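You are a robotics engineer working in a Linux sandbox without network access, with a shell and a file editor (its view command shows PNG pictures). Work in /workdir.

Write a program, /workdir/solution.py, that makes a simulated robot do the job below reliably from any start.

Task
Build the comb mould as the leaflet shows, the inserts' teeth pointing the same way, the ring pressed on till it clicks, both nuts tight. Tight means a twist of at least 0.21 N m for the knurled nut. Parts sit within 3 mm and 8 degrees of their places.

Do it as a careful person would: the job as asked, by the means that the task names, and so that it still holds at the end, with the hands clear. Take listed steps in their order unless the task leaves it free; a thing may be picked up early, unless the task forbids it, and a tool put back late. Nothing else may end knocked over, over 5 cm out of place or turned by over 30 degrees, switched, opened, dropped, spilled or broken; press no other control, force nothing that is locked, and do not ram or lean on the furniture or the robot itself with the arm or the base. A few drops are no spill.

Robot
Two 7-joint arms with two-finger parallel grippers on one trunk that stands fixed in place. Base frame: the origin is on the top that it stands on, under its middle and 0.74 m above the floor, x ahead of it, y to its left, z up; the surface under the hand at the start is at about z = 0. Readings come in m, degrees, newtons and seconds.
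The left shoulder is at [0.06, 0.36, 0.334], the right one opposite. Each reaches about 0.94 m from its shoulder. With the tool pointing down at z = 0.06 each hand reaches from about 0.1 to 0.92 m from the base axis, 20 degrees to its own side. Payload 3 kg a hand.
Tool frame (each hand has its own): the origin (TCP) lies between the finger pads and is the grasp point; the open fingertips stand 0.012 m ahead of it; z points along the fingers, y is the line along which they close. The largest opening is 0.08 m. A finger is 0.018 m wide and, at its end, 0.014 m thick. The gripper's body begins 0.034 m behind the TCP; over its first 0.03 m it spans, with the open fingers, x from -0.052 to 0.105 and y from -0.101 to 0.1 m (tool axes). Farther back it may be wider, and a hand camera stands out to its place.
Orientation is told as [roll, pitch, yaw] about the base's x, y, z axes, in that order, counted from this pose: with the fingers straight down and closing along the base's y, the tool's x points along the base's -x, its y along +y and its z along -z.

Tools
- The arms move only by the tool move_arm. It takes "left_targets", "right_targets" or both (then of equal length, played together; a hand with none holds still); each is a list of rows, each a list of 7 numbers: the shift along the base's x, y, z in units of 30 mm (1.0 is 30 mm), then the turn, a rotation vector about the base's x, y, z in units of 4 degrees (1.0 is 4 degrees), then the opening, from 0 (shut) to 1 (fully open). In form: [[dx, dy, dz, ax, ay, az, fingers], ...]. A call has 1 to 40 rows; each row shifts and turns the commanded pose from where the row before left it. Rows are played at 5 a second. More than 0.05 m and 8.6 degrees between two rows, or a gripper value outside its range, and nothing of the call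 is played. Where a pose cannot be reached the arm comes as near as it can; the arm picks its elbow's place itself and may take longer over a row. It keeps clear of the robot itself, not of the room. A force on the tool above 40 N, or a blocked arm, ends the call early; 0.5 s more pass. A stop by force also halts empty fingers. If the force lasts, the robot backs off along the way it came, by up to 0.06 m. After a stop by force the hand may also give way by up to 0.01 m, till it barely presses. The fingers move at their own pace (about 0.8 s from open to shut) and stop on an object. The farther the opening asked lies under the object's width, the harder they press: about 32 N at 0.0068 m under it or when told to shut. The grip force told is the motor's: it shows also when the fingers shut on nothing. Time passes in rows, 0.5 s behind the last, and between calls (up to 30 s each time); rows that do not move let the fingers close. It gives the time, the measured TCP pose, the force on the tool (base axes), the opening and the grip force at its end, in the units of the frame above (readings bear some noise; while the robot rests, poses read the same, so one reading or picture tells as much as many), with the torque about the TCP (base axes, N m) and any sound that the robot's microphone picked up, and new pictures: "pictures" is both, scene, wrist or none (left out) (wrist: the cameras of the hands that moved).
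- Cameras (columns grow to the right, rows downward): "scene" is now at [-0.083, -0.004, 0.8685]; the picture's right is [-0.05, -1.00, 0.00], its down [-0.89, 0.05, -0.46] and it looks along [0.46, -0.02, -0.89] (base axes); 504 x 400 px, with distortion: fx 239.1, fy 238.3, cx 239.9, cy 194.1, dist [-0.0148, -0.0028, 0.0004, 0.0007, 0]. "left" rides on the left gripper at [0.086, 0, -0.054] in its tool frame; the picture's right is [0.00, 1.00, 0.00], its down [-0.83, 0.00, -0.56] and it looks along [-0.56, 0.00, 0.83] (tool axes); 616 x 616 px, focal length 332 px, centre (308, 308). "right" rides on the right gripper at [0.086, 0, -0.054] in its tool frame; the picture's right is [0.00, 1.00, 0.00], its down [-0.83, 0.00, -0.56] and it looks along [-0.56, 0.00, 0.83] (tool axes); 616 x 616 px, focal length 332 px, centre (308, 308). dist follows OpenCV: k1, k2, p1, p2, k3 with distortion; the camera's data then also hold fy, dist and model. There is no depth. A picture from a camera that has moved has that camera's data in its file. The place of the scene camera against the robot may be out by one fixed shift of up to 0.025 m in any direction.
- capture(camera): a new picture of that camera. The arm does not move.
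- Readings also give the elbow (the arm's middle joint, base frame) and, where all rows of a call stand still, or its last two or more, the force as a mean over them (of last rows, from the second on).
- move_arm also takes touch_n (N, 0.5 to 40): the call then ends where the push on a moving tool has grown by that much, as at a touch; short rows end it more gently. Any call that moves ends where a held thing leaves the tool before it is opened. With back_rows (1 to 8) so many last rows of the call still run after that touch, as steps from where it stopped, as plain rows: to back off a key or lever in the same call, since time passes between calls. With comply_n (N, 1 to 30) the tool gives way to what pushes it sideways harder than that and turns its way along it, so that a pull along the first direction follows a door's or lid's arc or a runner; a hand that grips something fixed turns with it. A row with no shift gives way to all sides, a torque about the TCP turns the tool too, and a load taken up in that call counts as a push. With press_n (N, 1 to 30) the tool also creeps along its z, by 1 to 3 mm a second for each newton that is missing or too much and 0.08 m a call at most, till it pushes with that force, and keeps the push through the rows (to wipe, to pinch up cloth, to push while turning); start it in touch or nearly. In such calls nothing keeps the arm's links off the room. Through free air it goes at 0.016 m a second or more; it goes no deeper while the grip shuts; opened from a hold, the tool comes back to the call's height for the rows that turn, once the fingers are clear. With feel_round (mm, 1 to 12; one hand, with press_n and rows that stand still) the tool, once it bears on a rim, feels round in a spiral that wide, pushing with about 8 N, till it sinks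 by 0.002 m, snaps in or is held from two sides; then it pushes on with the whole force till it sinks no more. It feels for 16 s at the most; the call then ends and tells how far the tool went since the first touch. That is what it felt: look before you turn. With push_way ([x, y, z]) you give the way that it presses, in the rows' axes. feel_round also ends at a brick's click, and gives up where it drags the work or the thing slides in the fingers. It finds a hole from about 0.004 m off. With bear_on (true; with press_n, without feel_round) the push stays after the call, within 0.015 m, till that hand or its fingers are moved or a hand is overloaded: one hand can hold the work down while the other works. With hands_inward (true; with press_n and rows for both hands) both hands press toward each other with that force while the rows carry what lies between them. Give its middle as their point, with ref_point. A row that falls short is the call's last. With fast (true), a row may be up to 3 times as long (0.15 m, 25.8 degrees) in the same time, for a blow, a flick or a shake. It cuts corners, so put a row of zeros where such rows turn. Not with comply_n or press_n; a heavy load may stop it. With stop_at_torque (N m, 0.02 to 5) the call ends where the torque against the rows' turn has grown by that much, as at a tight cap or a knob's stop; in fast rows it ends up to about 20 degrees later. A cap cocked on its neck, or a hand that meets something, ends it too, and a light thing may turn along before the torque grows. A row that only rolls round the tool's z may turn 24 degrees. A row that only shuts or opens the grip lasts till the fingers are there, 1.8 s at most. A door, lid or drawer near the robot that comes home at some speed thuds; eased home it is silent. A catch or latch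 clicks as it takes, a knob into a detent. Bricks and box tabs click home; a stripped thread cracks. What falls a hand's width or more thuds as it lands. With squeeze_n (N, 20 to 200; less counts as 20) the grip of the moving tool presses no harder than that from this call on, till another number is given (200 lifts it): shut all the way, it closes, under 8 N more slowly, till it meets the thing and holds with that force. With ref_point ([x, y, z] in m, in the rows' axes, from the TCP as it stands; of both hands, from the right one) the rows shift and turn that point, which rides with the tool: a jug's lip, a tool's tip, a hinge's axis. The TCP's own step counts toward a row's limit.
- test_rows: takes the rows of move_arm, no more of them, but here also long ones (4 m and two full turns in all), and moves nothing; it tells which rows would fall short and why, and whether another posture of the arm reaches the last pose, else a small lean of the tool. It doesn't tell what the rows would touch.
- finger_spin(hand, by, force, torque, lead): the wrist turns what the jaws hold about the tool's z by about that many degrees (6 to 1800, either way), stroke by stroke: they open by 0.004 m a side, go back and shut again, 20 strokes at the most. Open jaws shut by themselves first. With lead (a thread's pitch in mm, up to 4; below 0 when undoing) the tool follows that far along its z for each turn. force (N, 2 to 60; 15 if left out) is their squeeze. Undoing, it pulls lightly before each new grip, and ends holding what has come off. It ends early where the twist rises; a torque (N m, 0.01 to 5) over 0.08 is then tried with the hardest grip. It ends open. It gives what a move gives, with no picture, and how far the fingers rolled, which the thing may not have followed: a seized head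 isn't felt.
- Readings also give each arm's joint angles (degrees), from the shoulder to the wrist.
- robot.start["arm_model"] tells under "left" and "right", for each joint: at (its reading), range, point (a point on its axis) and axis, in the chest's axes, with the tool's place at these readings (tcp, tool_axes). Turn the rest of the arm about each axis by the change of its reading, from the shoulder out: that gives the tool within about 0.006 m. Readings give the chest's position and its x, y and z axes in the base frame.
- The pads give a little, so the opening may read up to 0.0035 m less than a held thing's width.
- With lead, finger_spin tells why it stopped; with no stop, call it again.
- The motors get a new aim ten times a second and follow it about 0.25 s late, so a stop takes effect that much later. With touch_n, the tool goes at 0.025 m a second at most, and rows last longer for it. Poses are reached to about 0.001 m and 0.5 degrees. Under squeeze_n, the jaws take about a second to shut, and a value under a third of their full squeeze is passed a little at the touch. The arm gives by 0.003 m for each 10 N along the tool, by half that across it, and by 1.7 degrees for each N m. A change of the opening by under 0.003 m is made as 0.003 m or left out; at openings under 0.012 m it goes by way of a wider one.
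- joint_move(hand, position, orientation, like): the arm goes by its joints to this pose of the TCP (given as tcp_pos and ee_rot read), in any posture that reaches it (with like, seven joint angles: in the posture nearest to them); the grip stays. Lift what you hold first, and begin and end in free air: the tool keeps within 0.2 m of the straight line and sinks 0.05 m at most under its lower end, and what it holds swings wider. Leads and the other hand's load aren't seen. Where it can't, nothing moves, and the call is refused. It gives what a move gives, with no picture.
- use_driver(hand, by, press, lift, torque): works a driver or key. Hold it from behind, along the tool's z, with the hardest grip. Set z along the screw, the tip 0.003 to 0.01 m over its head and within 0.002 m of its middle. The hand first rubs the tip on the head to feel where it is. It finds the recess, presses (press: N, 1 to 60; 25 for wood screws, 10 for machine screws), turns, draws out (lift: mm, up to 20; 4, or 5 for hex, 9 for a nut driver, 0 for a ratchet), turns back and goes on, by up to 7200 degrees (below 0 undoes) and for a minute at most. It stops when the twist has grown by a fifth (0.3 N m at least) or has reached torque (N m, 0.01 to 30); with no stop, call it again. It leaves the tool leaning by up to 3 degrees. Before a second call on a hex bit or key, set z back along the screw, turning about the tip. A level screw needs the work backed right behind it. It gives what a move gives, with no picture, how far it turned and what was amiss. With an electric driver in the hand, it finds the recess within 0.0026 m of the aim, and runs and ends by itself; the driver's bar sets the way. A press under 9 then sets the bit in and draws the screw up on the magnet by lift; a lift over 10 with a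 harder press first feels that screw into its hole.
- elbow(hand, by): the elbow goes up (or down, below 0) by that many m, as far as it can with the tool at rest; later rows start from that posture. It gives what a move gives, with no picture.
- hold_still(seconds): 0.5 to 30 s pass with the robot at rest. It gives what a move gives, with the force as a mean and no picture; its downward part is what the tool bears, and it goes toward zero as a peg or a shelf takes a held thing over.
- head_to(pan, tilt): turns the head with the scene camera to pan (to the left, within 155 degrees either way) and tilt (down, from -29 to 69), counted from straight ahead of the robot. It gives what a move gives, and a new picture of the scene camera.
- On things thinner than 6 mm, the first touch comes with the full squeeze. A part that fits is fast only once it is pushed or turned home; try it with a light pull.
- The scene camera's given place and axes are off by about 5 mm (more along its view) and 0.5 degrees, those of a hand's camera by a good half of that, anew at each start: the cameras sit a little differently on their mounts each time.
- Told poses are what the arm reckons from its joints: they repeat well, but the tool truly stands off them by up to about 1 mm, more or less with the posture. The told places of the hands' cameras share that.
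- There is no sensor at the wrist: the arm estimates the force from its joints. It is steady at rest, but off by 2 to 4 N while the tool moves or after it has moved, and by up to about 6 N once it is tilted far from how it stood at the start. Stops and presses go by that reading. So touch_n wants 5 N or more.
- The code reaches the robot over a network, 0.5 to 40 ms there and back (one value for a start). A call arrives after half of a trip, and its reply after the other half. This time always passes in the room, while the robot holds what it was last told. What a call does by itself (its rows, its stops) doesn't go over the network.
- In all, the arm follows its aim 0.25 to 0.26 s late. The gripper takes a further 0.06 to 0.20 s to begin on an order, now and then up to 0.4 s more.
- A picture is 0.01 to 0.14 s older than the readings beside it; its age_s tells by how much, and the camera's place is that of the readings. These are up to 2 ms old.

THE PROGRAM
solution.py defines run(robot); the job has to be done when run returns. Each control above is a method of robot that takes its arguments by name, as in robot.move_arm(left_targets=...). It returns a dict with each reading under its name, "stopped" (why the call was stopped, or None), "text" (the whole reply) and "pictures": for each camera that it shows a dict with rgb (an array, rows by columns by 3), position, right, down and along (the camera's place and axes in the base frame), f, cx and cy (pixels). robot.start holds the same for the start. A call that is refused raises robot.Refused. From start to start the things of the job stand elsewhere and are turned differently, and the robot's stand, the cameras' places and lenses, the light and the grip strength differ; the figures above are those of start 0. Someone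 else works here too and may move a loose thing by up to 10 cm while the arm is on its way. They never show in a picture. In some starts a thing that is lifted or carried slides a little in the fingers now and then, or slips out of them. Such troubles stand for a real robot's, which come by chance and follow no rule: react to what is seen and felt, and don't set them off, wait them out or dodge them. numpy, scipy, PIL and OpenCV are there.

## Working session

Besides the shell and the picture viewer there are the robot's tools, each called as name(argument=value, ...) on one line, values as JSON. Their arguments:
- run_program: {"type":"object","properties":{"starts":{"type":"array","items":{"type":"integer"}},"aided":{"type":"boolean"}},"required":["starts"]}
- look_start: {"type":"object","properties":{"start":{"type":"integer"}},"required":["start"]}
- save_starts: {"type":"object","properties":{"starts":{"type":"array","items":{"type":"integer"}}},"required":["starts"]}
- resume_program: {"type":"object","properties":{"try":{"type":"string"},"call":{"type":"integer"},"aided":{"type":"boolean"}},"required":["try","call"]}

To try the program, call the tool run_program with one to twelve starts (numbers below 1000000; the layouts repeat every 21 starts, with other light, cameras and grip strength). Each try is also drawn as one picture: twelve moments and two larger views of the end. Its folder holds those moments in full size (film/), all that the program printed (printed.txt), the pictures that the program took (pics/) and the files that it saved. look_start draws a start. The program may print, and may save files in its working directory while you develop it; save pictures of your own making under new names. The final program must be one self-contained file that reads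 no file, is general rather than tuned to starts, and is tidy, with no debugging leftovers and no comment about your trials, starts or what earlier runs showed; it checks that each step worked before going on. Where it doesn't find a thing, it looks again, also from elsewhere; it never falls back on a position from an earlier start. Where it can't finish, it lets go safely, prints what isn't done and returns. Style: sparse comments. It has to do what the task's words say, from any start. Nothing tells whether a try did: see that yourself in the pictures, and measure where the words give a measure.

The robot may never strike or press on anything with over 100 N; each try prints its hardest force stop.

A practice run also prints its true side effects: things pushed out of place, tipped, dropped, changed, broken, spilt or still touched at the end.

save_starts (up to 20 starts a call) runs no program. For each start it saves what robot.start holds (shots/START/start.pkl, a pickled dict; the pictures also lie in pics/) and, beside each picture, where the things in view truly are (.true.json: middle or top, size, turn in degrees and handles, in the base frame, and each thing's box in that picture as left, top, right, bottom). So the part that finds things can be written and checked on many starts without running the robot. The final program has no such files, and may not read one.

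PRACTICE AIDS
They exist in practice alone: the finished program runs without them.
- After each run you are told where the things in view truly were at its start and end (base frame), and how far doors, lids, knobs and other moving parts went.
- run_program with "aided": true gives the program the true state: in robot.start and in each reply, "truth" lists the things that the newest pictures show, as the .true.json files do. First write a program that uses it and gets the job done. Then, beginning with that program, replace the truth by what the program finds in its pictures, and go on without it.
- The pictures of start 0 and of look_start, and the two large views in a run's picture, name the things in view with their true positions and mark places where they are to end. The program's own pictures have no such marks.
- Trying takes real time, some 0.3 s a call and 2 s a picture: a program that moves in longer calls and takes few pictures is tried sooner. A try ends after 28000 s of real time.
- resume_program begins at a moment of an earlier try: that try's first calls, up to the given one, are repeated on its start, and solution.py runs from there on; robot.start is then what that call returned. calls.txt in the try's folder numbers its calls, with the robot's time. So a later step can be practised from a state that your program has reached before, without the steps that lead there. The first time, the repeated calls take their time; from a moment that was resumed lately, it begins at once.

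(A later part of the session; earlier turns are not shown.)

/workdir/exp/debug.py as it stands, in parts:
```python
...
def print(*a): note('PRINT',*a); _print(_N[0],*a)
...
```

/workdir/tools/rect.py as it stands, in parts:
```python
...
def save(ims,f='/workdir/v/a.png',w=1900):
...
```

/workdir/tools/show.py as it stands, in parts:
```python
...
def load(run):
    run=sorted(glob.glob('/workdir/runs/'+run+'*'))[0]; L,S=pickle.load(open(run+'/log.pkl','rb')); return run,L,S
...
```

```bash
cd /workdir; cat src/f_cell.py
```

```text
# ---------------------------------------------------------------- moving

PARTS = (["base", "ejector", "cavity", "brass", "copper", "top", "sprue", "ring"]
         + 2 * ["spacer", "spring", "bush", "nut"])
HOVER, OVER_STUDS, FINGER_GAP, LET_GO = 0.045, 0.117, 0.012, 0.006


class Trouble(Exception):
    """Something went wrong that a fresh look and a new attempt may put right."""


class Refusal(Trouble):
    """The robot would not take a call."""


class Arm:
    """One arm: tool is its measured pose, aim the commanded one, grip its load's pose in the tool frame."""

    def __init__(self, cell, name):
        self.cell, self.name, start = cell, name, cell.robot.start
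        chest = shift(*start["chest position"])
        chest[:3, :3] = np.transpose(start["chest axes"])
        self.chain = Chain(start["arm_model"][name], chest)
        self.eye, self.bias, self.fingers = Eye(), np.eye(4), 0.08
        self.rest, self.parked = PARKS[0], False
        self.load = self.grasp = self.grip = None
        self.read(start)
        self.aim = self.tool
        self.mount = inv(self.tool) @ View(start["pictures"][name], self.eye).told

    def read(self, reply):
        self.tool = shift(*reply[f"{self.name}_tcp_pos"])
        self.tool[:3, :3] = Rotation.from_euler("xyz", reply[f"{self.name}_ee_rot"], degrees=True).as_matrix()
        self.tool = self.tool @ DOWN @ self.bias
        self.q = np.radians(reply[f"{self.name}_joint angles"])
        self.opening = reply[f"{self.name}_opening"]
        self.force = np.array(reply[f"{self.name}_force"])

    def call(self, control, aim=None, **arguments):
        reply = self.cell.call(control, **arguments)
        arrived = aim is not None and not reply["stopped"] and np.abs(aim - self.tool)[:3, 3].max() < 0.008
        self.aim = aim if arrived else self.tool
        if self.load:
            thing = self.load
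            thing.pose = self.tool @ self.grip
            if "left the tool" in (reply["stopped"] or "") or self.opening < self.grasp.width - 0.005:
                self.load = None
                note("SLIP at", thing.pose[:3, 3] * 1e3, "in base", (inv(self.cell.base.pose) @ thing.pose)[:3, 3] * 1e3, reply["time_s"])
                self.cell.lose(thing, "slipped out")
        return reply

    def boxes(self):
        held = [(self.grip @ shift(*b[:3]), b[3:]) for b in self.load.shape.boxes] if self.load else []
        return hand_boxes(max(self.opening, self.fingers)) + held

    def rows(self, rows, aim=None, **how):
        targets = [[*map(float, row), self.fingers / 0.08] for row in rows]
        return self.call("move_arm", aim, **{f"{self.name}_targets": targets}, **how)

    def move(self, goal, pace=0.012, **how):
        """A straight line to the goal in rows of at most pace; tells whether it ran to its end."""
        step, swing = goal[:3, 3] - self.aim[:3, 3], np.degrees(rotvec_of(goal @ inv(self.aim)))
        count = min(int(max(np.linalg.norm(step) / pace, np.linalg.norm(swing) / 4)) + 1, 40)
        self.parked = False
        return not self.rows([np.r_[step / 0.03, swing / 4] / count] * count, goal, **how)["stopped"]

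    def go(self, goal):
        if not self.move(goal):
            raise Trouble(f"the {self.name} arm was stopped")

    def rise(self, free=HOVER):
        """Goes straight up till the hand and its load are above whatever they are among."""
        if self.q[0] > self.chain.high[0] + 0.1 or self.q[0] < self.chain.low[0] - 0.1:
            self.swing(self.chain.solve(self.tool[None], self.q)[0][0])
        tips = self.tool @ shift(z=0.015)
        lowest = min(self.load.bottom(), tips[2, 3]) if self.load else tips[2, 3]
        if self.cell.over_mould(self.load.pose if self.load else tips, 0.03):
            free = max(free, OVER_STUDS)
        if lowest < free - 0.004:
            self.go(up(self.aim, free - lowest))

    def set_fingers(self, opening):
        if opening != self.fingers:
            self.fingers = opening
            self.rows(np.zeros((3, 6)), self.aim)

    def let_go(self):
        self.load = None
        self.set_fingers(min(self.grasp.width + LET_GO, 0.08))

    def swing(self, q, splits=3):
        """Moves by the joints, in shorter swings if the robot finds no way for a long one."""
        pose = self.chain.tool(q)[0]
        angles = Rotation.from_matrix((pose @ DOWN)[:3, :3]).as_euler("xyz", degrees=True)
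        self.parked = False
        try:
            reply = self.call("joint_move", pose @ self.bias, hand=self.name, position=pose[:3, 3].tolist(),
                              orientation=angles.tolist(), like=np.degrees(q).tolist())
        except Refusal:
            note("refused", splits, np.degrees(self.q), np.degrees(q))
            if not splits:
                raise
            self.swing((self.q + q) / 2, splits - 1)
            self.swing(q, splits - 1)
        else:
            if reply["stopped"]:
                raise Refusal(reply["stopped"])

    def travel(self, q):
        space, boxes, low = self.cell.space(self), self.boxes(), bool(self.load)
        way = space.route(self.q, q, boxes, 0.015, low) or space.route(self.q, q, boxes, 0.007, low)
        try:
            if way is None:
                raise Refusal(f"no free way for the {self.name} arm")
            for posture in way:
                self.swing(posture)
        except Refusal:
            self.chain.shun([q, self.q] if way else q)
            raise

    def park(self):
        if not self.parked:
            postures = np.clip(PARKS, self.chain.low, self.chain.high)
            self.rest = postures[np.minimum(self.cell.space(self).room(postures, self.boxes()), 0.04).argmax()]
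            self.travel(self.rest)
            self.parked = True

    def look(self):
        self.call("hold_still", self.aim, seconds=0.5)
        picture = self.cell.robot.capture(camera=self.name)["pictures"][self.name]
        view = View(picture, self.eye, self.mount, self.opening)
        if self.load:
            self.load.pose = view.tool @ self.grip
            view.blind += self.load.blocks()
        return view


class Cell:
    """The robot and what it knows of the bench."""

    def __init__(self, robot):
        self.robot, self.things = robot, []
        self.tape = self.leaflet = self.base = None
        self.arms = [Arm(self, name) for name in HANDS]
        self.surveyed, self.clicks, self.rng = False, 0, np.random.default_rng(0)

    def call(self, control, **arguments):
        try:
            reply = getattr(self.robot, control)(**arguments)
        except self.robot.Refused as refusal:
            raise Refusal(f"{control} was refused: {refusal}") from refusal
        for arm in self.arms:
            arm.read(reply)
        self.clicks += any(sound in str(reply.get("heard")) for sound in ("snap", "click"))
        return reply

    def other(self, arm):
        return self.arms[1 - self.arms.index(arm)]

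    def space(self, arm, but=(), other_parked=False):
        other = self.other(arm)
        cloud = [POST, other.chain.beads(other.rest if other_parked else other.q), thing_beads(self.leaflet)]
        cloud += [thing_beads(t) for t in self.things if t is not arm.load and t not in but]
        solids = [planes @ inv(self.tape.pose) for planes in WALLS] + [EASEL @ inv(self.leaflet.pose)]
        return Space(arm.chain, solids, np.vstack(cloud), 0.0 if self.surveyed else 0.11)

    def scene_pictures(self):
        yield self.robot.start["pictures"]["scene"]
        for pan, tilt in ((0, 55), (20, 55), (-20, 55)):
            yield self.call("head_to", pan=pan, tilt=tilt)["pictures"]["scene"]

    def find_room(self, views):
        """Finds bench and leaflet with the scene camera and corrects them by the hands' views."""
        for picture in self.scene_pictures():
            scene = View(picture, Eye())
            match, self.leaflet, bench = find_leaflet(scene, find_bench(scene))
            if match > 0.4:
                break
        else:
            raise Trouble("the bench and the leaflet can't be found")
        self.tape = Thing("tape", bench, tape_shape())
        search(views, self.tape, 0.04, 2, [self.leaflet])
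        self.leaflet.pose = self.tape.pose @ inv(bench) @ self.leaflet.pose
        search(views, self.leaflet, 0.03, 3)
        fit(views, [self.tape, self.leaflet], [self.leaflet])
        for arm in self.arms:
            arm.chain.fence(JAMB @ inv(self.tape.pose))

    def viewpoints(self, spots, height, sides=3):
        """For each arm, postures from which the spots are seen from several sides."""
        low, high = spots.min(0) - height, spots.max(0) + height
        places = grid(span(low[0], high[0], height / 3), span(low[1], high[1], height / 3), np.arange(0, 360, 60))
        poses = placed(shift(z=height), places) @ DOWN
        cameras = poses @ self.arms[0].mount
        rays = (spots - cameras[:, None, :3, 3]) @ poses[:, :3, :3]
        slope = rays[..., :2] / rays[..., 2:]
        cover = (np.abs(slope[..., 0] + 0.36) < 0.44) & (np.abs(slope[..., 1]) < 0.62)
        away = cameras[:, None, :2, 3] - spots[:, :2]
        side = (np.arctan2(away[..., 1], away[..., 0]) / np.pi * 2 % 4).astype(int) % 4
        options = []
        for arm in self.arms:
            reach = np.linalg.norm(poses[:, :2, 3] - arm.chain.shoulder[:2], axis=1)
            own_side = poses[:, 1, 3] * np.sign(arm.chain.shoulder[1]) > -0.12
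            ks = np.flatnonzero(cover.any(1) & own_side & (poses[:, 0, 3] > 0.16) & (reach > 0.3) & (reach < 0.8))
            q, valid = arm.chain.solve(poses[ks])
            space = self.space(arm, other_parked=True)
            options += [(k, arm, space, posture, 1 - 0.3 * reach[k]) for k, posture in zip(ks[valid], q[valid])]
        ks, ease = np.array([o[0] for o in options], int), np.array([o[4] for o in options])
        worth, index, plan = np.ones((len(spots), 4)), np.arange(len(spots)), {arm: [] for arm in self.arms}
        while len(ks):
            gain = (cover[ks] * worth[index, side[ks]]).sum(1) * ease
            k, arm, space, posture, _ = options[gain.argmax()]
            if gain.max() < 0.3 ** (sides - 1) * min(len(spots), 30):
                break
            ease[gain.argmax()] = 0
            if space.room(posture, hand_boxes(0.08))[0] > 0.035:
                plan[arm].append(posture)
                worth[cover[k]] *= 0.3
                worth[index[cover[k]], side[k, cover[k]]] *= 0.3
        return plan

    def tour(self, spots, height, sides=3):
        views = []
        for arm, postures in self.viewpoints(spots, height, sides).items():
            if postures:
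                self.other(arm).park()
                arm.set_fingers(0.0 if arm.load else 0.08)
            while postures:
                nearest = np.argmin([np.abs((q - arm.q) * (1, 1, 1, 1, 1, 1, 0.4)).max() for q in postures])
                try:
                    arm.travel(postures.pop(nearest))
                    views.append(arm.look())
                except Trouble as trouble:
                    print("a view is left out:", trouble)
        return views

    def bench_spots(self):
        spots = apply(flat(self.tape.pose), grid(span(-0.55, 0.55, 0.04), span(-0.38, 0.34, 0.04), [0.0]))
        reach = np.min([np.linalg.norm(spots[:, :2] - arm.chain.shoulder[:2], axis=1) for arm in self.arms], 0)
        free = self.space(self.arms[0]).from_solids(spots[:, None]) > 0.01
        return spots[free & (spots[:, 0] > 0.02) & (reach > 0.11) & (reach < 0.93)]

    def obstacles(self):
        """The things that are known to stand somewhere."""
        return [t for t in self.things if not (t.lost or t.seated and self.base.lost)
                and all(t is not arm.load for arm in self.arms)] + [self.leaflet]

    def face_base(self):
        """The base looks the same from both sides; its -y, where the teeth will point, is to face the robot."""
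        if self.base.pose[:2, 1] @ self.base.pose[:2, 3] < 0:
            self.base.pose = self.base.pose @ turn(z=180)

    def survey(self):
        """Looks the bench over, calibrates the hand cameras and finds the parts."""
        first = [View(self.robot.start["pictures"][arm.name], arm.eye, arm.mount) for arm in self.arms]
        for view in first:
            view.eye.sight([view])
        self.find_room(first)
        spots = self.bench_spots()
        views = first + self.tour(spots, 0.24)
        eyes = [arm.eye for arm in self.arms]
        for eye in eyes:
            eye.sight([v for v in views if v.eye is eye])
        fit(views, [self.tape], [self.leaflet], eyes=eyes)
        search(views, self.leaflet, 0.012, 3)
        fit(views, [self.tape, self.leaflet], [self.leaflet], eyes=eyes)
        self.things, _ = recognise(views, [*PARTS, "stand"], spots, [self.leaflet])
        for thing in self.things:
            thing.pose = flat(thing.pose)
        fit(views, self.things + [self.tape], self.obstacles(), eyes=eyes)
        for arm in self.arms:
            arm.bias = shift(*finger_offset([v for v in views if v.eye is arm.eye]))
            arm.mount, arm.tool, arm.aim = inv(arm.bias) @ arm.mount, arm.tool @ arm.bias, arm.aim @ arm.bias
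        for kind in PARTS:
            if len(self.things_of(kind)) < PARTS.count(kind):
                self.things.append(Thing(kind, shift(x=-9.0)))
                self.things[-1].lost = True
        self.base = self.things_of("base")[0]
        self.base.seated = self.surveyed = True
        self.face_base()
        return True

    def over_mould(self, pose, margin=0.0):
        return self.base and (np.abs((inv(self.base.pose) @ pose)[:2, 3]) < self.base.shape.size[:2] / 2 + margin).all()

    def things_of(self, kind):
        return [thing for thing in self.things if thing.kind == kind]

    def lose(self, thing, how):
        thing.lost, thing.staged, thing.losses = True, False, thing.losses + 1
        raise Trouble(f"the {thing.kind} {how}")

    def block_spots(self):
        """Places on top of the plates and blocks."""
        tops = [thing.blocks()[0] for thing in self.obstacles()[:-1] if thing.upright and not thing.shape.round]
        return np.vstack([apply(T, grid(span(-x, x, 0.04), span(-y, y, 0.04), [z])) for T, (x, y, z) in tops])

    def place_base(self, pose):
        change = pose @ inv(self.base.pose)
        for thing in self.things:
            if thing.seated:
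                thing.pose = change @ thing.pose

    def take_stock(self, views, spots, least):
        """Checks the loose things among the spots and finds the lost ones there; gives the doubtful guesses."""
        if not (views and len(spots)):
            return []
        for thing in self.obstacles()[:-1]:
            near = best_views(views, thing, self.obstacles())
            if not thing.seated and len(near) > 1 and np.linalg.norm(spots - thing.pose[:3, 3], axis=1).min() < 0.03:
                thing.lost = confirm(near, copy.copy(thing), self.obstacles(), reaches=(3, 2, 1.5)) < 0.8 * FOUND
        lost = [thing for thing in self.things if thing.lost]
        sightings, doubtful = recognise(views, [thing.kind for thing in lost], spots, self.obstacles(), True, least)
        for found in sightings:
            thing = min((t for t in lost if t.lost and t.kind == found.kind), key=lambda t: gap(t.pose, found.pose))
            if thing is self.base:
                self.place_base(min(spun([flat(found.pose)], 180), key=lambda p: -p[:2, 0] @ thing.pose[:2, 0]))
            else:
                thing.pose, thing.stance = found.pose, found.stance
            thing.lost = False
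        return doubtful

    def look_for(self, thing, more_spots):
        """Looks for a lost thing ever farther from its last place, and closely where it may be; tells if it is found.

        For a thing that is lost again and again the search begins wider, in case a false find keeps drawing it.
        """
        for arm in self.arms:
            arm.rise(0.1)
        thing.pose = up(thing.pose, -thing.bottom())
        spots = self.bench_spots()
        if not self.base.lost:
            spots = np.vstack([spots, self.block_spots(), more_spots])
        rounds = [(0.14, 0.2, (FOUND, SURE)), (0.3, 0.22, (FOUND, SURE)),
                  (np.inf, self.rng.uniform(0.18, 0.28), (0.9 * FOUND, FOUND))]
        for reach, height, least in rounds[max(thing.losses - 1, 0) % 3:]:
            near = around(spots, thing.pose[:3, 3], reach)
            doubtful = self.take_stock(self.tour(near, height), near, (CLEAR, CLEAR)) if len(near) else []
            for place in spaced([guess.middle for guess in doubtful if guess.kind == thing.kind], 0.04)[:4]:
                if thing.lost:
                    self.take_stock(self.tour(place[None], place[2] + 0.08), around(spots, place, 0.06), least)
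            if not thing.lost:
                return True
        return False
```

```bash
cd /workdir/runs/055_start206; cat printed.txt; ls pics | grep png | tr '\n' ' ' | cut -c1-6000; echo; cat pics/$(ls pics | grep json | tail -1)
```

```text
Trying again: the ejector slipped out.
Trying again: the bush slipped out.
Trying again: stopped (left hand): the arm was blocked (upper arm on something outside); the commanded pose is now the measured one.
Trying again: stopped (left hand): the arm was blocked (upper arm on something outside); the commanded pose is now the measured one.
Trying again: stopped (left hand): the arm was blocked (upper arm on something outside); the commanded pose is now the measured one.
Trying again: stopped (left hand): the arm was blocked; the commanded pose is now the measured one.
The mould is built.
000_left.png 000_right.png 000_scene.png 005_left.png 009_left.png 012_left.png 016_left.png 020_left.png 023_left.png 027_left.png 032_right.png 035_right.png 039_right.png 042_right.png 046_right.png 049_right.png 053_right.png 056_right.png 060_right.png 063_right.png 067_right.png 070_right.png 074_right.png 079_right.png 082_right.png 086_right.png 089_right.png 093_right.png 103_right.png 112_right.png 115_right.png 118_right.png 123_right.png 126_right.png 129_right.png 133_right.png 136_right.png 145_right.png 150_right.png 160_right.png 163_right.png 166_right.png 172_right.png 190_right.png 193_right.png 196_right.png 199_right.png 202_right.png 213_right.png 221_left.png 227_right.png 230_right.png 233_right.png 238_right.png 241_right.png 244_right.png 247_right.png 250_right.png 259_right.png 265_right.png 269_right.png 272_right.png 276_right.png 279_right.png 282_right.png 285_right.png 288_right.png 297_right.png 302_right.png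 309_right.png 312_right.png 315_right.png 319_right.png 322_right.png 325_right.png 330_right.png 333_right.png 342_right.png 352_right.png 355_right.png 358_right.png 362_right.png 365_right.png 380_right.png 383_right.png 386_right.png 389_right.png 392_right.png 401_right.png 407_right.png 410_right.png 413_right.png 417_right.png 420_right.png 423_right.png 426_right.png 429_right.png 439_right.png 445_right.png 448_right.png 451_right.png 455_right.png 459_right.png 462_right.png 465_right.png 468_right.png 477_right.png 480_right.png 484_right.png 488_right.png 491_right.png 494_right.png 497_right.png 500_right.png 510_right.png 516_right.png 519_right.png 522_right.png 529_left.png 532_left.png 554_right.png 557_right.png 560_right.png 563_right.png 566_right.png 574_right.png 580_right.png 584_right.png 587_right.png 591_right.png 604_right.png 607_right.png 610_right.png 614_right.png 617_right.png 626_right.png 632_right.png 635_right.png 638_right.png 642_right.png 645_right.png 649_right.png 652_right.png 655_right.png 663_right.png 669_right.png 672_right.png 675_right.png 679_right.png 682_right.png 685_right.png 689_right.png 692_right.png 700_right.png 708_right.png 711_right.png 714_right.png 718_right.png 721_right.png 724_right.png 728_right.png 731_right.png 739_right.png 814_right.png 818_right.png 821_right.png 825_right.png 828_right.png 841_right.png 844_right.png 848_right.png 851_right.png 860_right.png 930_right.png 933_right.png 936_right.png 

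{"position": [0.2688, -0.1467, 0.2063], "right": [-0.9999, 0.0103, -0.0039], "down": [0.0063, 0.8272, 0.562], "along": [0.009, 0.5619, -0.8271], "f": 332.0, "cx": 308.0, "cy": 308.0, "age_s": 0.016}
```

```bash
cd /workdir; cat exp/debug.py; cat tools/build.py; cat src/h_work.py; sed -n 125,260p src/g_plan.py
```

```text
import pickle,time,os,traceback,base64
np.set_printoptions(precision=1,suppress=True,linewidth=170)
_CROPS=[]; _LOG=[]; _NOTES=[]; _N=[0]; _STATES={}; _ON=[False]
def _fmt(x):
    if isinstance(x,np.ndarray) and x.shape==(4,4): return '(%.1f %.1f %.1f|%.1f %.1f %.1f)'%(*x[:3,3]*1e3,*np.degrees(rotvec_of(x)))
    return '%.3g'%x if isinstance(x,float) else str(x)
_T=[0]; _Q={}; _TRUTH={}
def note(*a): _NOTES.append('%d %.0fs '%(_N[0],_T[0])+' '.join(map(_fmt,a)))
_print=print
def print(*a): note('PRINT',*a); _print(_N[0],*a)
def checkpoint(cell,step):
    T=cell.things; idx=lambda t:None if t is None else [x is t for x in T].index(True)
    _STATES[_N[0]]=dict(step=STEPS.index(step),things=[(t.kind,t.pose,t.stance,t.seated,t.lost) for t in T],
        tape=cell.tape.pose,leaflet=cell.leaflet.pose,model=cell.robot.start['arm_model'],
        arms=[dict(error=a.eye.error,sighted=a.eye.sighted,load=idx(a.load),grasp=a.grasp and tuple(a.grasp)[1:],
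                   own={k:getattr(a,k) for k in ('bias','fingers','parked','aim','mount','grip')}) for a in cell.arms])
    note('checkpoint',step.kind)
def _restore(robot,S):
    robot.start=dict(robot.start,arm_model=S['model'])
    pic=dict(right=[1,0,0],down=[0,1,0],along=[0,0,1],position=[0,0,0],f=1,cx=1,cy=1,rgb=np.zeros((4,4,3)))
    robot.start['pictures']=dict(left=pic,right=pic); c=Cell(robot); T=[]
    c.tape=Thing('tape',S['tape'],tape_shape()); c.leaflet=Thing('leaflet',S['leaflet'],leaflet_shape()); c.surveyed=True
    for k,p,st,se,m in S['things']:
        t=Thing(k,p,stance=UPRIGHT if st is None else st); t.seated=se; T.append(t); c.things.append(t); t.lost=m
        if k=='base': c.base=t
    for a,d in zip(c.arms,S['arms']):
        a.eye.error,a.eye.sighted=d['error'],d['sighted']; a.__dict__.update(d['own']); a.read(robot.start)
        a.load=None if d['load'] is None else T[d['load']]; a.grasp=d['grasp'] and Grasp(a,*d['grasp'])
    for a in c.arms: a.chain.fence(JAMB@inv(c.tape.pose))
    _ON[0]=True
    return c
def _overlay(view,t,others,size=250):
    uv=np.clip(view.project(apply(t.pose,t.shape.rows[:,:3])),0,615); c=(uv.max(0)+uv.min(0))/2
    r=np.ptp(uv,axis=0).max()/2+22; s=size/2/r
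    M=np.array([[-s,0,size/2+s*c[0]],[0,-s,size/2+s*c[1]]])
    im=cv2.warpAffine(view.rgb,M,(size,size),flags=cv2.INTER_CUBIC); im=(255*(im/255.)**.65).astype('u1')
    for q in view.project(apply(t.pose,outline(view,t,others)[0]))@M[:,:2].T+M[:,2]: cv2.circle(im,tuple((q*16).astype(int)),9,(255,0,255),-1,cv2.LINE_AA,4)
    return im
_confirm=confirm
def _pack(v): return dict(call=getattr(v,'call',0),told=v.told,mount=v.mount,blind=v.blind,error=v.eye.error.copy(),focal=v.focal,middle=v.middle)
def confirm(views,thing,others,**how):
    before=thing.pose.copy(); r=_confirm(views,thing,others,**how)
    if _ON[0]:
        _LOG.append(dict(call=_N[0],kind=thing.kind,stance=thing.stance,before=before,after=thing.pose.copy(),rating=r,how=how,views=[_pack(v) for v in views],others=[(o.kind,o.pose.copy()) for o in others if o is not thing]))
        if 'spread' in how and 'axes' not in how and how['spread'][0]>.004 and 'reaches' in how: note('see',thing.kind,'%.2f'%r,thing.pose[:3,3]*1e3)
    return r
_look=Arm.look
def _lk(self):
    v=_look(self); v.call=_N[0]; return v
Arm.look=_lk
_survey=Cell.survey
def _sv(self):
    _survey(self); _ON[0]=True; note('found',len(self.things),[(a.eye.error[:3]*1e3,a.bias[:3,3]*1e3) for a in self.arms]); return True
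Cell.survey=_sv
_CELL=[None]; _init=Cell.__init__
def _in(self,r): _CELL[0]=self; _init(self,r)
Cell.__init__=_in
class _Count:
    def __init__(s,r): s._r=r; s.start=r.start; s.Refused=r.Refused
    def __getattr__(s,k):
        f=getattr(s._r,k)
        def g(**a):
            _N[0]+=1; r=f(**a); _T[0]=r.get('time_s',_T[0])
            st=r.get('stopped') or ''
            if k=='capture': _TRUTH[_N[0]]=r.get('truth')
            if k=='joint_move':
                got=np.array(r[a['hand']+'_joint angles'])
                if np.abs(got-a['like']).max()>7: note('stopped DEVIATES',a['hand'],'from',_Q.get(a['hand']),'asked',np.array(a['like']),'got',got)
            for h in HANDS:
                if h+'_joint angles' in r: _Q[h]=np.array(r[h+'_joint angles'])
            if st and (not ('touch_n' in a or 'press_n' in a or k=='finger_spin') or any(w in st for w in ('limit','blocked','40 N'))): note('stopped',k,{x:a[x] for x in ('touch_n','press_n') if x in a},st[:170],r.get('left_joint angles'),r.get('right_joint angles'))
            if 'left_joint angles' in r and _CELL[0] and hasattr(_CELL[0],'arms') and r['left_joint angles'][0]>np.degrees(_CELL[0].arms[0].chain.high[0])+2.5: note('stopped J1',k,r['left_joint angles'])
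            extra=[l for l in r.get('text','').split('\n') if 'sound' in l or 'heard' in l]
            if extra: note('SOUND',extra)
            return r
        return g
_run=run
_RESUME=None
def _experiment(cell,S): build(cell,STEPS[S['step']:])
def run(robot):
    t=time.time(); robot=_Count(robot)
    try:
        if _RESUME:
            _N[0],S=pickle.loads(base64.b64decode(_RESUME)); _experiment(_restore(robot,S),S)
        else: _run(robot)
    except SystemExit: pass
    except Exception: print(traceback.format_exc()[-700:])
    _print('done',[t.kind[:3] for t in _CELL[0].things if not t.seated],[t.kind for t in _CELL[0].things if t.lost])
    pickle.dump((_LOG,_STATES),open('log.pkl','wb')); open('notes.txt','w').write('\n'.join(_NOTES)+'\n'); _print('real s',round(time.time()-t))
import glob,sys
src=''.join(open(f).read() for f in sorted(glob.glob('/workdir/src/*.py')))
for extra in sys.argv[1:]: src+='\n\n'+open(extra).read()
open('/workdir/solution.py','w').write(src)
print(src.count('\n'),'lines')


# ---------------------------------------------------------------- the steps of the leaflet

# In mm: the seat along its host and over the bench, the way from first contact down to it, the most it may slide alone.
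Step = namedtuple("Step", "kind host x z lead drop")
STEPS = [
    Step("spacer", "base", -STUD, 16, 81, 18), Step("spacer", "base", STUD, 16, 81, 18),
    Step("ejector", "base", 0, 16, 9, 4),
    Step("spring", "ejector", -RETURN_PIN, 26, 29, 20), Step("spring", "ejector", RETURN_PIN, 26, 29, 20),
    Step("cavity", "base", 0, 48, 49, 0),
    Step("brass", "cavity", -25.2, 58, 6, 0), Step("copper", "cavity", 25.2, 58, 6, 0),
    Step("bush", "base", -STUD, 64, 33, 0), Step("bush", "base", STUD, 64, 33, 0),
    Step("top", "base", 0, 64, 33, 0),
    Step("sprue", "top", 0, 73, 11, 0),
    Step("ring", "sprue", 0, 84, 12, 0),
    Step("nut", "base", -STUD, 84, 13, 0), Step("nut", "base", STUD, 84, 13, 0),
]
DEAR = 12.0

# The part's pose as it is taken, its turn on its seat, and how far above the seat the hand lets go.
Plan = namedtuple("Plan", "cost thing pose grasp yaw drop", defaults=[None, None])
# Whether a grasp will reach the part afterwards, the hand's pose, and the part's way.
Push = namedtuple("Push", "cost helps grasp way")


def seat_of(cell, step):
    host = cell.things_of(step.host)[0]
    place = inv(cell.base.pose) @ host.pose
    yaw = 0.0 if host.spins else wrap(yaw_of(place), 180)
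    return cell.base.pose @ planar(*place[:2, 3], yaw) @ shift(step.x * MM, 0, step.z * MM)


def like_poses(thing, step):
    return spun([thing.pose], 0, step) if thing.spins else thing.pose[None]


def seat_visits(cell, thing, step, grasps):
    seats = spun([seat_of(cell, step)], thing.shape.period, 15)
    return seats, Visits(cell, thing, seats, grasps, step.drop * MM, sway=0.2 * (step.kind == "nut"))


def direct_plan(cell, thing, step, held=None):
    """How to bring the part to its seat with one grasp: any good one, or the one it is held with."""
    if not thing.upright:
        return None
    grasps, poses = [held] if held else grasps_for(cell.arms, thing, False), like_poses(thing, 15)
    seats, put = seat_visits(cell, thing, step, grasps)
    picks = [] if held else [Visits(cell, thing, poses[:, None], grasps, footing=thing.footing)]
    way = cheapest_way(put, *picks, extra=np.zeros((1, 1, 1)))
    if way is None:
        return None
    cost, (p, s, g) = way
    return Plan(cost, thing, poses[p], grasps[g], yaw_of(inv(seats[0]) @ seats[s]), put.drop[s, g])


def fetch_plan(cell, thing, slack=0.0):
    """How to get hold of the part at all, to set it down somewhere handier."""
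    grasps, poses = fetch_grasps(cell.arms, thing), like_poses(thing, 4)
    way = cheapest_way(Visits(cell, thing, poses, grasps, footing=thing.footing, slack=slack)) if grasps else None
    return way and Plan(way[0], thing, poses[way[1][0]], grasps[way[1][1]])


def resting_place(cell, thing, held):
    """Where to set the held part down so that the next grasp brings it to its seat, or nearer to upright."""
    spots, costs = free_spots(cell, thing)
    places = spun(spots, 0)[:, None] @ held.stance
    extra = np.repeat(costs, len(places) // len(spots))[:, None, None]
    put, rested = Visits(cell, thing, places, [held], 0.0), Thing(thing.kind, held.stance, stance=held.stance)
    grasps = grasps_for(cell.arms, rested, False) if rested.upright else []
    if tilt_of(held.stance) > thing.shape.righting + 1:
        grasps = turning_grasps(cell.arms, rested)
    grasps = sorted((g for g in grasps if not g.side), key=lambda g: g.cost)[:16]
    onward = [Visits(cell, thing, places, grasps)] if grasps else []
    if rested.upright:
        step = [step for step in STEPS if step.kind == thing.kind][sum(t.seated for t in cell.things_of(thing.kind))]
        onward.append(seat_visits(cell, thing, step, grasps)[1])
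    way = cheapest_way(put, *onward, extra=extra) or cheapest_way(put, extra=extra)
    if way is None:
        raise Trouble(f"no free place for the {thing.kind}")
    return places[way[1][0], 0]


def shove_plan(cell, thing):
    """A push that brings the part to where a grasp can reach it, or else just farther from the mould."""
    start, footing, options = thing.pose, thing.footing, []
    space = cell.space(cell.arms[0], but=[thing], other_parked=True)
    body = [(shift(*b[:3]), b[3:]) for b in thing.shape.boxes]
    guide, stride = (cell.base.pose, 30) if thing.shape.round else (footing, 90)
    for heading, length in itertools.product(yaw_of(guide) + np.arange(0, 360, stride), (0.02, 0.035, 0.07, 0.13)):
        way = turn(z=heading)[:3, 0] * length
        poses = np.array([shift(*part) @ start for part in span(0 * way, way, 0.009)])
        end = shift(*way) @ flat(footing) @ thing.stance
        room = space.hand_room(np.array([*poses, end]), body, floor=False)
        if room.min() < min(room[0] - 0.004, 0.003):
            continue
        pushes, stations = pushes_for(cell.arms, thing, heading, space), poses[[*range(0, len(poses) - 1, 5), -1]]
        found = pushes and cheapest_way(*(Visits(cell, thing, pose, pushes) for pose in stations))
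        thing.pose = end
        fetch = found and room[-1] > 0.003 and fetch_plan(cell, thing)
        thing.pose = start
        gain = gap(end, cell.base.pose) - gap(start, cell.base.pose)
        if fetch or found and gain > 0.01:
            cost = found[0] + (fetch.cost + 10 * length if fetch else 100 - 200 * gain)
            options.append(Push(cost, bool(fetch), pushes[found[1][0]], way))
    return min(options, key=lambda push: push.cost, default=None)


def clearing_plan(cell, thing):
    """How to take away the nearest loose part that may be in the way of the hands."""
    others = [t for t in cell.obstacles() if t.kind in PARTS and not (t.seated or t.staged or t is thing)]
    body = [(shift(*b[:3]), b[3:]) for b in thing.shape.boxes]
    apart = {t: min(box_distance((thing.pose @ T)[None], half, thing_beads(t)[:, :3]).min() for T, half in body)
             for t in others}
    return next(filter(None, (fetch_plan(cell, t) for t in sorted(others, key=apart.get) if apart[t] < 0.13)), None)
def opening_for(grasp):
    return min(grasp.width + FINGER_GAP + 2 * abs(grasp.side), 0.08)


def rise_at(cell, thing, pose):
    """How far above this place the part is free to travel."""
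    return OVER_STUDS - thing.bottom(pose) if cell.over_mould(pose) else HOVER


class Visits:
    """What it costs to bring a hand down to each place with each grasp: guessed first, worked out on demand.

    With most_drop the part is set down, and may be let go that far above the place; without, it is picked up.
    The hand comes along the footing's normal; the sway is how far the shoulder must be free to turn;
    the slack is how much of its usual clearance the hand may do without.
    """

    def __init__(self, cell, thing, places, grasps, most_drop=None, footing=UPRIGHT, sway=0.0, slack=0.0):
        self.picking, self.most_drop, self.grasps, self.footing = most_drop is None, most_drop or 0.0, grasps, footing
        self.slack, self.rise = slack, rise_at(cell, thing, places.reshape(-1, 4, 4)[0])
        self.spaces = {arm: cell.space(arm, but=[thing], other_parked=True) for arm in cell.arms}
        self.tools = places[..., None, :, :] @ np.array([g.tool @ shift(y=g.side * self.picking) for g in grasps])
        shape = self.tools.shape[:-2]
        self.cost, self.drop, self.q = np.full(shape, np.inf), np.full(shape, np.nan), np.zeros((*shape, 2, 7))
        for arm in {g.arm for g in grasps}:
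            own = np.broadcast_to([g.arm is arm for g in grasps], shape)
            above, high = arm.chain.solve(up(self.tools[own], self.rise, footing))
            below, low = arm.chain.solve(self.tools[own], above)
            self.q[own] = q = np.stack([above, below], 1)
            play = np.minimum(q - arm.chain.low, arm.chain.high - q).min(1)
            valid = high & low & (np.abs(above - below).max(1) < 1.2) & (play[:, 0] >= sway)
            swivel = np.maximum(np.abs(below[:, 2]) - 0.06, 0)
            trouble = 8 * arm.chain.shunned(above) + 0.4 * len(arm.chain.bad_postures)
            cost = 1.0 + 0.03 / (np.abs(play).min(1) + 0.03) + 12 * swivel + trouble
            self.cost[own] = np.where(valid, cost, np.inf)
        if self.picking:
            self.cost += [g.cost + 0.2 * g.arm.parked for g in grasps]

    def entry(self, index):
        """This table's entry for an index into tables that are broadcast together."""
        return tuple(k % n for k, n in zip(index[-self.cost.ndim:], self.cost.shape))

    def refine(self, k):
        """Puts the room around hand and arm into a guessed cost; tells whether that was still to do."""
        if not np.isnan(self.drop[k]):
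            return False
        grasp = self.grasps[k[-1]]
        space, boxes = self.spaces[grasp.arm], hand_boxes(opening_for(grasp) if self.picking else grasp.width + LET_GO)
        heights = np.r_[span(0, self.most_drop, 0.002), span(self.most_drop, self.rise, 0.012)]
        poses = np.array([up(self.tools[k], h, self.footing) for h in heights])
        pads = boxes[:2] + hand_boxes(grasp.width)[:2] * bool(grasp.side)
        room = np.minimum(space.hand_room(poses, pads, floor=False), space.hand_room(poses, boxes[2:])) + self.slack
        room = np.minimum.accumulate((room * (lowest(pads, poses) > -MM))[::-1])[::-1]
        allowed = (room > 1.4 * MM) & (heights <= self.most_drop)
        costs = np.where(allowed, 0.005 / np.maximum(room, MM) + heights / 0.006, np.inf)
        links = space.link_room(space.chain.frames(self.q[k])).min() if costs.min() < np.inf else 0.0
        self.cost[k] += costs.min() + 0.015 / links - 1.0 if links > 0.003 else np.inf
        self.drop[k] = heights[costs.argmin()]
        return True


def cheapest_way(*tables, extra=0.0):
    """The cost and the index of the cheapest combination of visits, or None."""
    while True:
        total = sum(table.cost for table in tables) + extra
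        best = np.unravel_index(total.argmin(), total.shape)
        if total[best] == np.inf:
            return None
        if not any(table.refine(table.entry(best)) for table in tables):
            return total[best], best


def free_spots(cell, thing, count=8):
    """Places on the bench, well apart, where the part can be set down; and what speaks against each."""
    spots = cell.bench_spots()
    space = cell.space(cell.arms[0], but=[thing], other_parked=True)
    fallen = [(*t.middle, 0.13) for t in cell.obstacles() if t.leans or not t.upright]
    cloud = np.vstack([space.cloud, cell.arms[0].chain.pedestal, *fallen])
    cloud = cloud[cloud[:, 2] < 0.12]
    room = np.min(np.linalg.norm(spots[:, None, :2] - cloud[:, :2], axis=2) - cloud[:, 3], 1)
    room = np.minimum(room, space.from_solids(spots[:, None])) - np.linalg.norm(thing.shape.size) / 2
    inner = (np.abs(apply(inv(cell.tape.pose), spots)[:, :2]) < (0.42, 0.24)).all(1)
    way = sum(np.linalg.norm(spots - pose[:3, 3], axis=1) for pose in (thing.pose, cell.base.pose))
    awkward = np.linalg.norm(spots[:, :2] - (0.48, 0), axis=1)
    cost = np.where(inner & (room > 0.01), 0.04 / np.clip(room, 0.01, 0.08) + 2 * way + 4 * awkward, np.inf)
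    chosen = []
    for k in np.argsort(cost)[:np.isfinite(cost).sum()]:
        if len(chosen) < count and all(np.linalg.norm(spots[k] - spots[j]) > 0.09 for j in chosen):
            chosen.append(k)
    return [shift(*spots[k, :2]) for k in chosen], cost[chosen]
```

```bash
cd /workdir/runs/055_start206; python - <<'EOF'
L=[l.split() for l in open('calls.txt')]
# picture index = calls (with some doubling) - print the call list around the left-arm use
import os,json
names=sorted(f[:-4] for f in os.listdir('pics') if f.endswith('.png'))
print(names[names.index('522_right')-3:names.index('554_right')+2])
caps=[l for l in L if l[3]=='capture']
print(len(caps),len(names))
m=dict(zip(names[3:],caps))
for n in ('213_right','221_left','227_right','516_right','519_right','522_right','529_left','532_left','554_right'): print(n,m[n],json.load(open('pics/'+n+'.json'))['position'])
a=int(m['522_right'][0]); b=int(m['554_right'][0])
print(' | '.join(' '.join(l) for l in L[a-1:b]))
EOF
python - <<'EOF'
from PIL import Image
d='/workdir/runs/055_start206/pics/'
ims=[Image.open(d+n+'.png').convert('RGB').resize((480,480)) for n in ('522_right','529_left','532_left','554_right')]
o=Image.new('RGB',(960,960))
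for i,im in enumerate(ims): o.paste(im,(i%2*480,i//2*480))
o.save('/workdir/v/b206.png')
EOF
```

```text
['510_right', '516_right', '519_right', '522_right', '529_left', '532_left', '554_right', '557_right']
173 176
213_right ['185', '267.4', 's', 'capture'] [0.3203, -0.1098, 0.1044]
221_left ['193', '280.1', 's', 'capture'] [0.2703, 0.1142, 0.2552]
227_right ['198', '287.5', 's', 'capture'] [0.2269, -0.0246, 0.2544]
516_right ['473', '641.5', 's', 'capture'] [0.3176, -0.0441, 0.1865]
519_right ['476', '643.6', 's', 'capture'] [0.3657, -0.0116, 0.2062]
522_right ['479', '645.9', 's', 'capture'] [0.2658, -0.0171, 0.2063]
529_left ['485', '662.1', 's', 'capture'] [0.8228, 0.0585, 0.1976]
532_left ['488', '664.5', 's', 'capture'] [0.8817, 0.0462, 0.1577]
554_right ['509', '701.1', 's', 'capture'] [0.3716, -0.1232, 0.2064]
479 645.9 s capture | 480 651.8 s joint_move | 481 653.5 s move_arm | 482 658.3 s joint_move | 483 661.1 s joint_move | 484 662.1 s hold_still | 485 662.1 s capture | 486 663.5 s joint_move | 487 664.5 s hold_still | 488 664.5 s capture | 489 665.3 s move_arm | 490 667.4 s move_arm | 491 668.9 s move_arm | 492 670.2 s move_arm | 493 673.6 s joint_move | 494 674.4 s joint_move | 495 675.3 s joint_move | 496 676.2 s joint_move | 497 677.4 s joint_move | 498 678.1 s move_arm | 499 681.1 s joint_move | 500 683.0 s move_arm | 501 685.4 s move_arm | 502 686.7 s move_arm | 503 688.0 s move_arm | 504 692.8 s joint_move | 505 696.2 s joint_move | 506 697.6 s move_arm | 507 700.0 s joint_move | 508 701.1 s hold_still | 509 701.1 s capture
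```

View /workdir/v/b206.png

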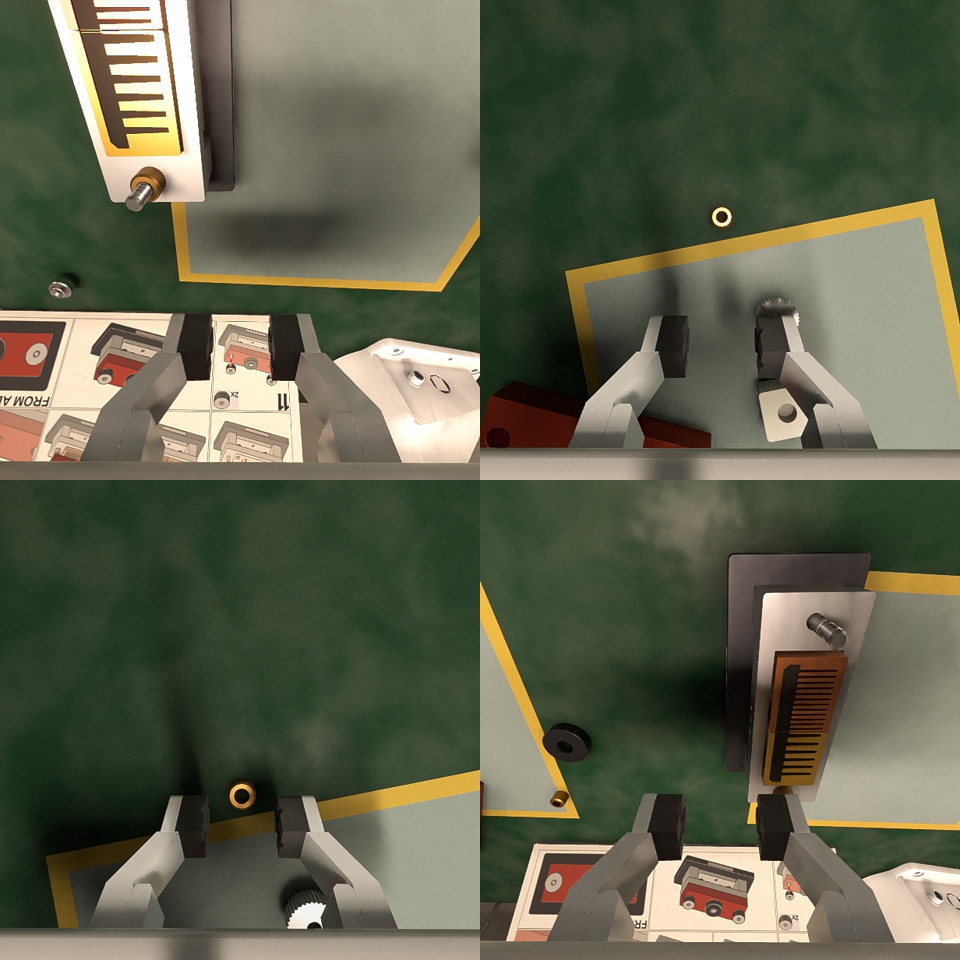

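```bash
cd /workdir/tools; cat t_full.py; cat fake.py; cat full_all.sh; cat dev.py | head -40
```

```text
# t_full.py L:seed ... : offline plan from the surveyed states of real runs
from t_plan import *
import t_plan
def first_states():
    try: return pickle.load(open('/workdir/shots/first.pkl','rb'))
    except FileNotFoundError: pass
    out={}
    for run in sorted(glob.glob('/workdir/runs/0[2-9]*')):
        try: S=pickle.load(open(run+'/log.pkl','rb'))[1]
        except Exception: continue
        if not S: continue
        s=S[min(S)]
        if s['step']==0 and len(s['things'][0])==5 and len(s['things'])==17 and not any(t[4] for t in s['things']): out.setdefault(int(run.split('start')[-1])%21,[]).append(s)
    pickle.dump(out,open('/workdir/shots/first.pkl','wb')); return out
FIRST=first_states()
def setup(L,seed=0):
    g=np.random.default_rng(seed); S=FIRST[L][seed%len(FIRST[L])]
    r=Fake(L); r.start['arm_model']=S['model']; c=Cell(r)
    c.tape=Thing('tape',S['tape'],tape_shape()); c.leaflet=Thing('leaflet',S['leaflet'],leaflet_shape()); c.surveyed=True
    for k,p,st,se,m in S['things']:
        t=Thing(k,p); t.seated=se; c.things.append(t)
        if k=='base': c.base=t
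    if seed>=len(FIRST[L]):
        D=shift(*g.normal(size=2)*.0008)
        for t in c.things+[c.leaflet,c.tape]: t.pose=D@t.pose@planar(*g.normal(size=2)*.0005,g.normal()*(.1 if t.kind in('leaflet','tape') else .5))
        for t in c.things:
            if t.spins: t.pose=t.pose@turn(z=g.uniform(0,360))
    for a in c.arms: a.chain.fence(JAMB@inv(c.tape.pose))
    return c
def play(c,steps=STEPS):
    out=''
    for step in steps:
        T=[t for t in c.things if t.kind==step.kind and not t.seated]; seat=seat_of(c,step)
        for _ in range(5):
            p=min(filter(None,(direct_plan(c,t,step) for t in T)),key=lambda p:p.cost,default=None); f=None
            if p is None or p.cost>DEAR and not p.thing.staged:
                f=min(filter(None,(fetch_plan(c,t) for t in T)),key=lambda p:p.cost,default=None)
            if p and not f:
                if p.cost>8: out+=' %s:%.0f'%(step.kind,p.cost)
                th=p.thing; break
            if not f:
                th=T[0]; push=shove_plan(c,th); f=None if push and push.helps else clearing_plan(c,th)
                if push and not f: out+=' SHOVE(%s %.0f)'%(th.kind,push.cost); th.pose=shift(*push.way)@th.pose; continue
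                out+=' CLEAR' if f else ' SLACK'; f=f or fetch_plan(c,th,slack=3.5*MM)
                if not f: out+=' NONE(%s)'%th.kind; break
            if f.cost>4: out+=' [%s %s %.0f]'%(f.thing.kind,name(f.grasp),f.cost)
            f.thing.pose=f.pose; f.thing.pose=resting_place(c,f.thing,f.grasp._replace(side=0)); f.thing.staged=True
        else: out+=' LOOP(%s)'%step.kind; th=T[0]
        th.pose=seat; th.seated=True
    return out
if __name__=='__main__':
  for s in sys.argv[1:]:
    t0=time.time(); print(s,play(setup(*map(int,s.split(':')))),'%ds'%(time.time()-t0),flush=True)
# kinematic stand-in for the robot (planning tests only)
from dev import *
class Fake:
    class Refused(Exception): pass
    def __init__(s,n):
        s.start=pickle.load(open(f'/workdir/shots/{n}/start.pkl','rb')); s.r=dict(s.start); s.r['stopped']=None; s.n=0
    def joint_move(s,hand,position,orientation,like):
        s.r[hand+'_tcp_pos']=position; s.r[hand+'_ee_rot']=orientation; s.r[hand+'_joint angles']=like; s.n+=1; return s.r
    def hold_still(s,**k): return s.r
    def move_arm(s,**k): return s.r
    def capture(s,camera): return s.start
cd /workdir/tools; python -c "import dev"; S="$@"
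A=""; B=""; for L in $(seq 0 20); do for s in $S; do if [ $((L%2)) = 0 ]; then A="$A $L:$s"; else B="$B $L:$s"; fi; done; done
(OMP_NUM_THREADS=1 python t_full.py $A > /tmp/p1.txt 2>&1 & sleep 3; OMP_NUM_THREADS=1 python t_full.py $B > /tmp/p2.txt 2>&1; wait); cat /tmp/p1.txt /tmp/p2.txt | sort -n | grep -vE '^[0-9]+:[0-9]+ +[0-9]+s$'
import sys,glob,pickle,time,os
sys.path.insert(0,'/workdir/tools')
src=''.join(open(f).read() for f in sorted(glob.glob('/workdir/src/*.py')))
open('/tmp/_sol.py','w').write(src); sys.path.insert(0,'/tmp')
import _sol
from _sol import *
_sol.note=lambda *a:print(*a) if os.environ.get('NOTE') else None
from rect import save
from truth import truth
np.set_printoptions(precision=2,suppress=True,linewidth=170)
KIND={'mould base':'base','ejector plate':'ejector','spacer block':'spacer','return spring':'spring','cavity plate':'cavity','brass comb insert':'brass','copper comb insert':'copper','guide bush':'bush','top plate':'top','sprue bush':'sprue','locating ring':'ring','knurled nut':'nut','bush stand':'stand'}
def true_things(tr): return [Thing(KIND[t['name']],planar(*t['centre'][:2],t['yaw'],t['foot_top_z'][0])) for t in tr if t['name'] in KIND]
MOUNT0=np.eye(4); MOUNT0[:3,:3]=Rotation.from_matrix(np.array([[0,1,0],[-.8271,0,-.562],[-.562,0,.8271]]).T).as_matrix(); MOUNT0[:3,3]=[.086,0,-.054]
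def overlay(view,things,size=440,centre=None,r=None,others=None,gam=.7):
    t=centre or things[0]
    uv=view.project(apply(t.pose,t.shape.rows[:,:3])); uv=np.clip(uv,0,615); c=(uv.max(0)+uv.min(0))/2
    r=r or np.ptp(uv,axis=0).max()/2+10; s=size/2/r
    M=np.array([[-s,0,size/2+s*c[0]],[0,-s,size/2+s*c[1]]])
    im=cv2.warpAffine(view.rgb,M,(size,size),flags=cv2.INTER_CUBIC); im=(255*(im/255.)**gam).astype('u1')
    for th in things:
        p,_,_=outline(view,th,things if others is None else others)
        for q in view.project(apply(th.pose,p))@M[:,:2].T+M[:,2]: cv2.circle(im,tuple((q*16).astype(int)),14,(255,0,255),-1,cv2.LINE_AA,4)
    return im
def load_survey(f):
    start,data=pickle.load(open(f,'rb'))
    class R: pass
    R.start=start; c=Cell(R); arms={a.name:a for a in c.arms}; V=[]; T={}
    for t in start.get('truth',[]): T[(t['name'],tuple(t['centre']))]=t
    for cam,p,tr in data:
        for t in tr or []: T[(t['name'],tuple(t['centre']))]=t
        if cam=='scene': continue
        p['rgb']=cv2.imdecode(p['rgb'],1); V.append(View(p,arms[cam].eye,arms[cam].mount))
    V0=[View(start['pictures'][a.name],a.eye,a.mount) for a in c.arms]
    for v in V0: v.eye.sight([v]+[w for w in V if w.eye is v.eye])
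    c.find_room(V0)
    return c,V0+V,true_things(list(T.values()))
def residuals(V,things,others,reach=3):
    """per edge group: outward shift, dz (mm) from all views"""
    acc={}
    for th in things:
```

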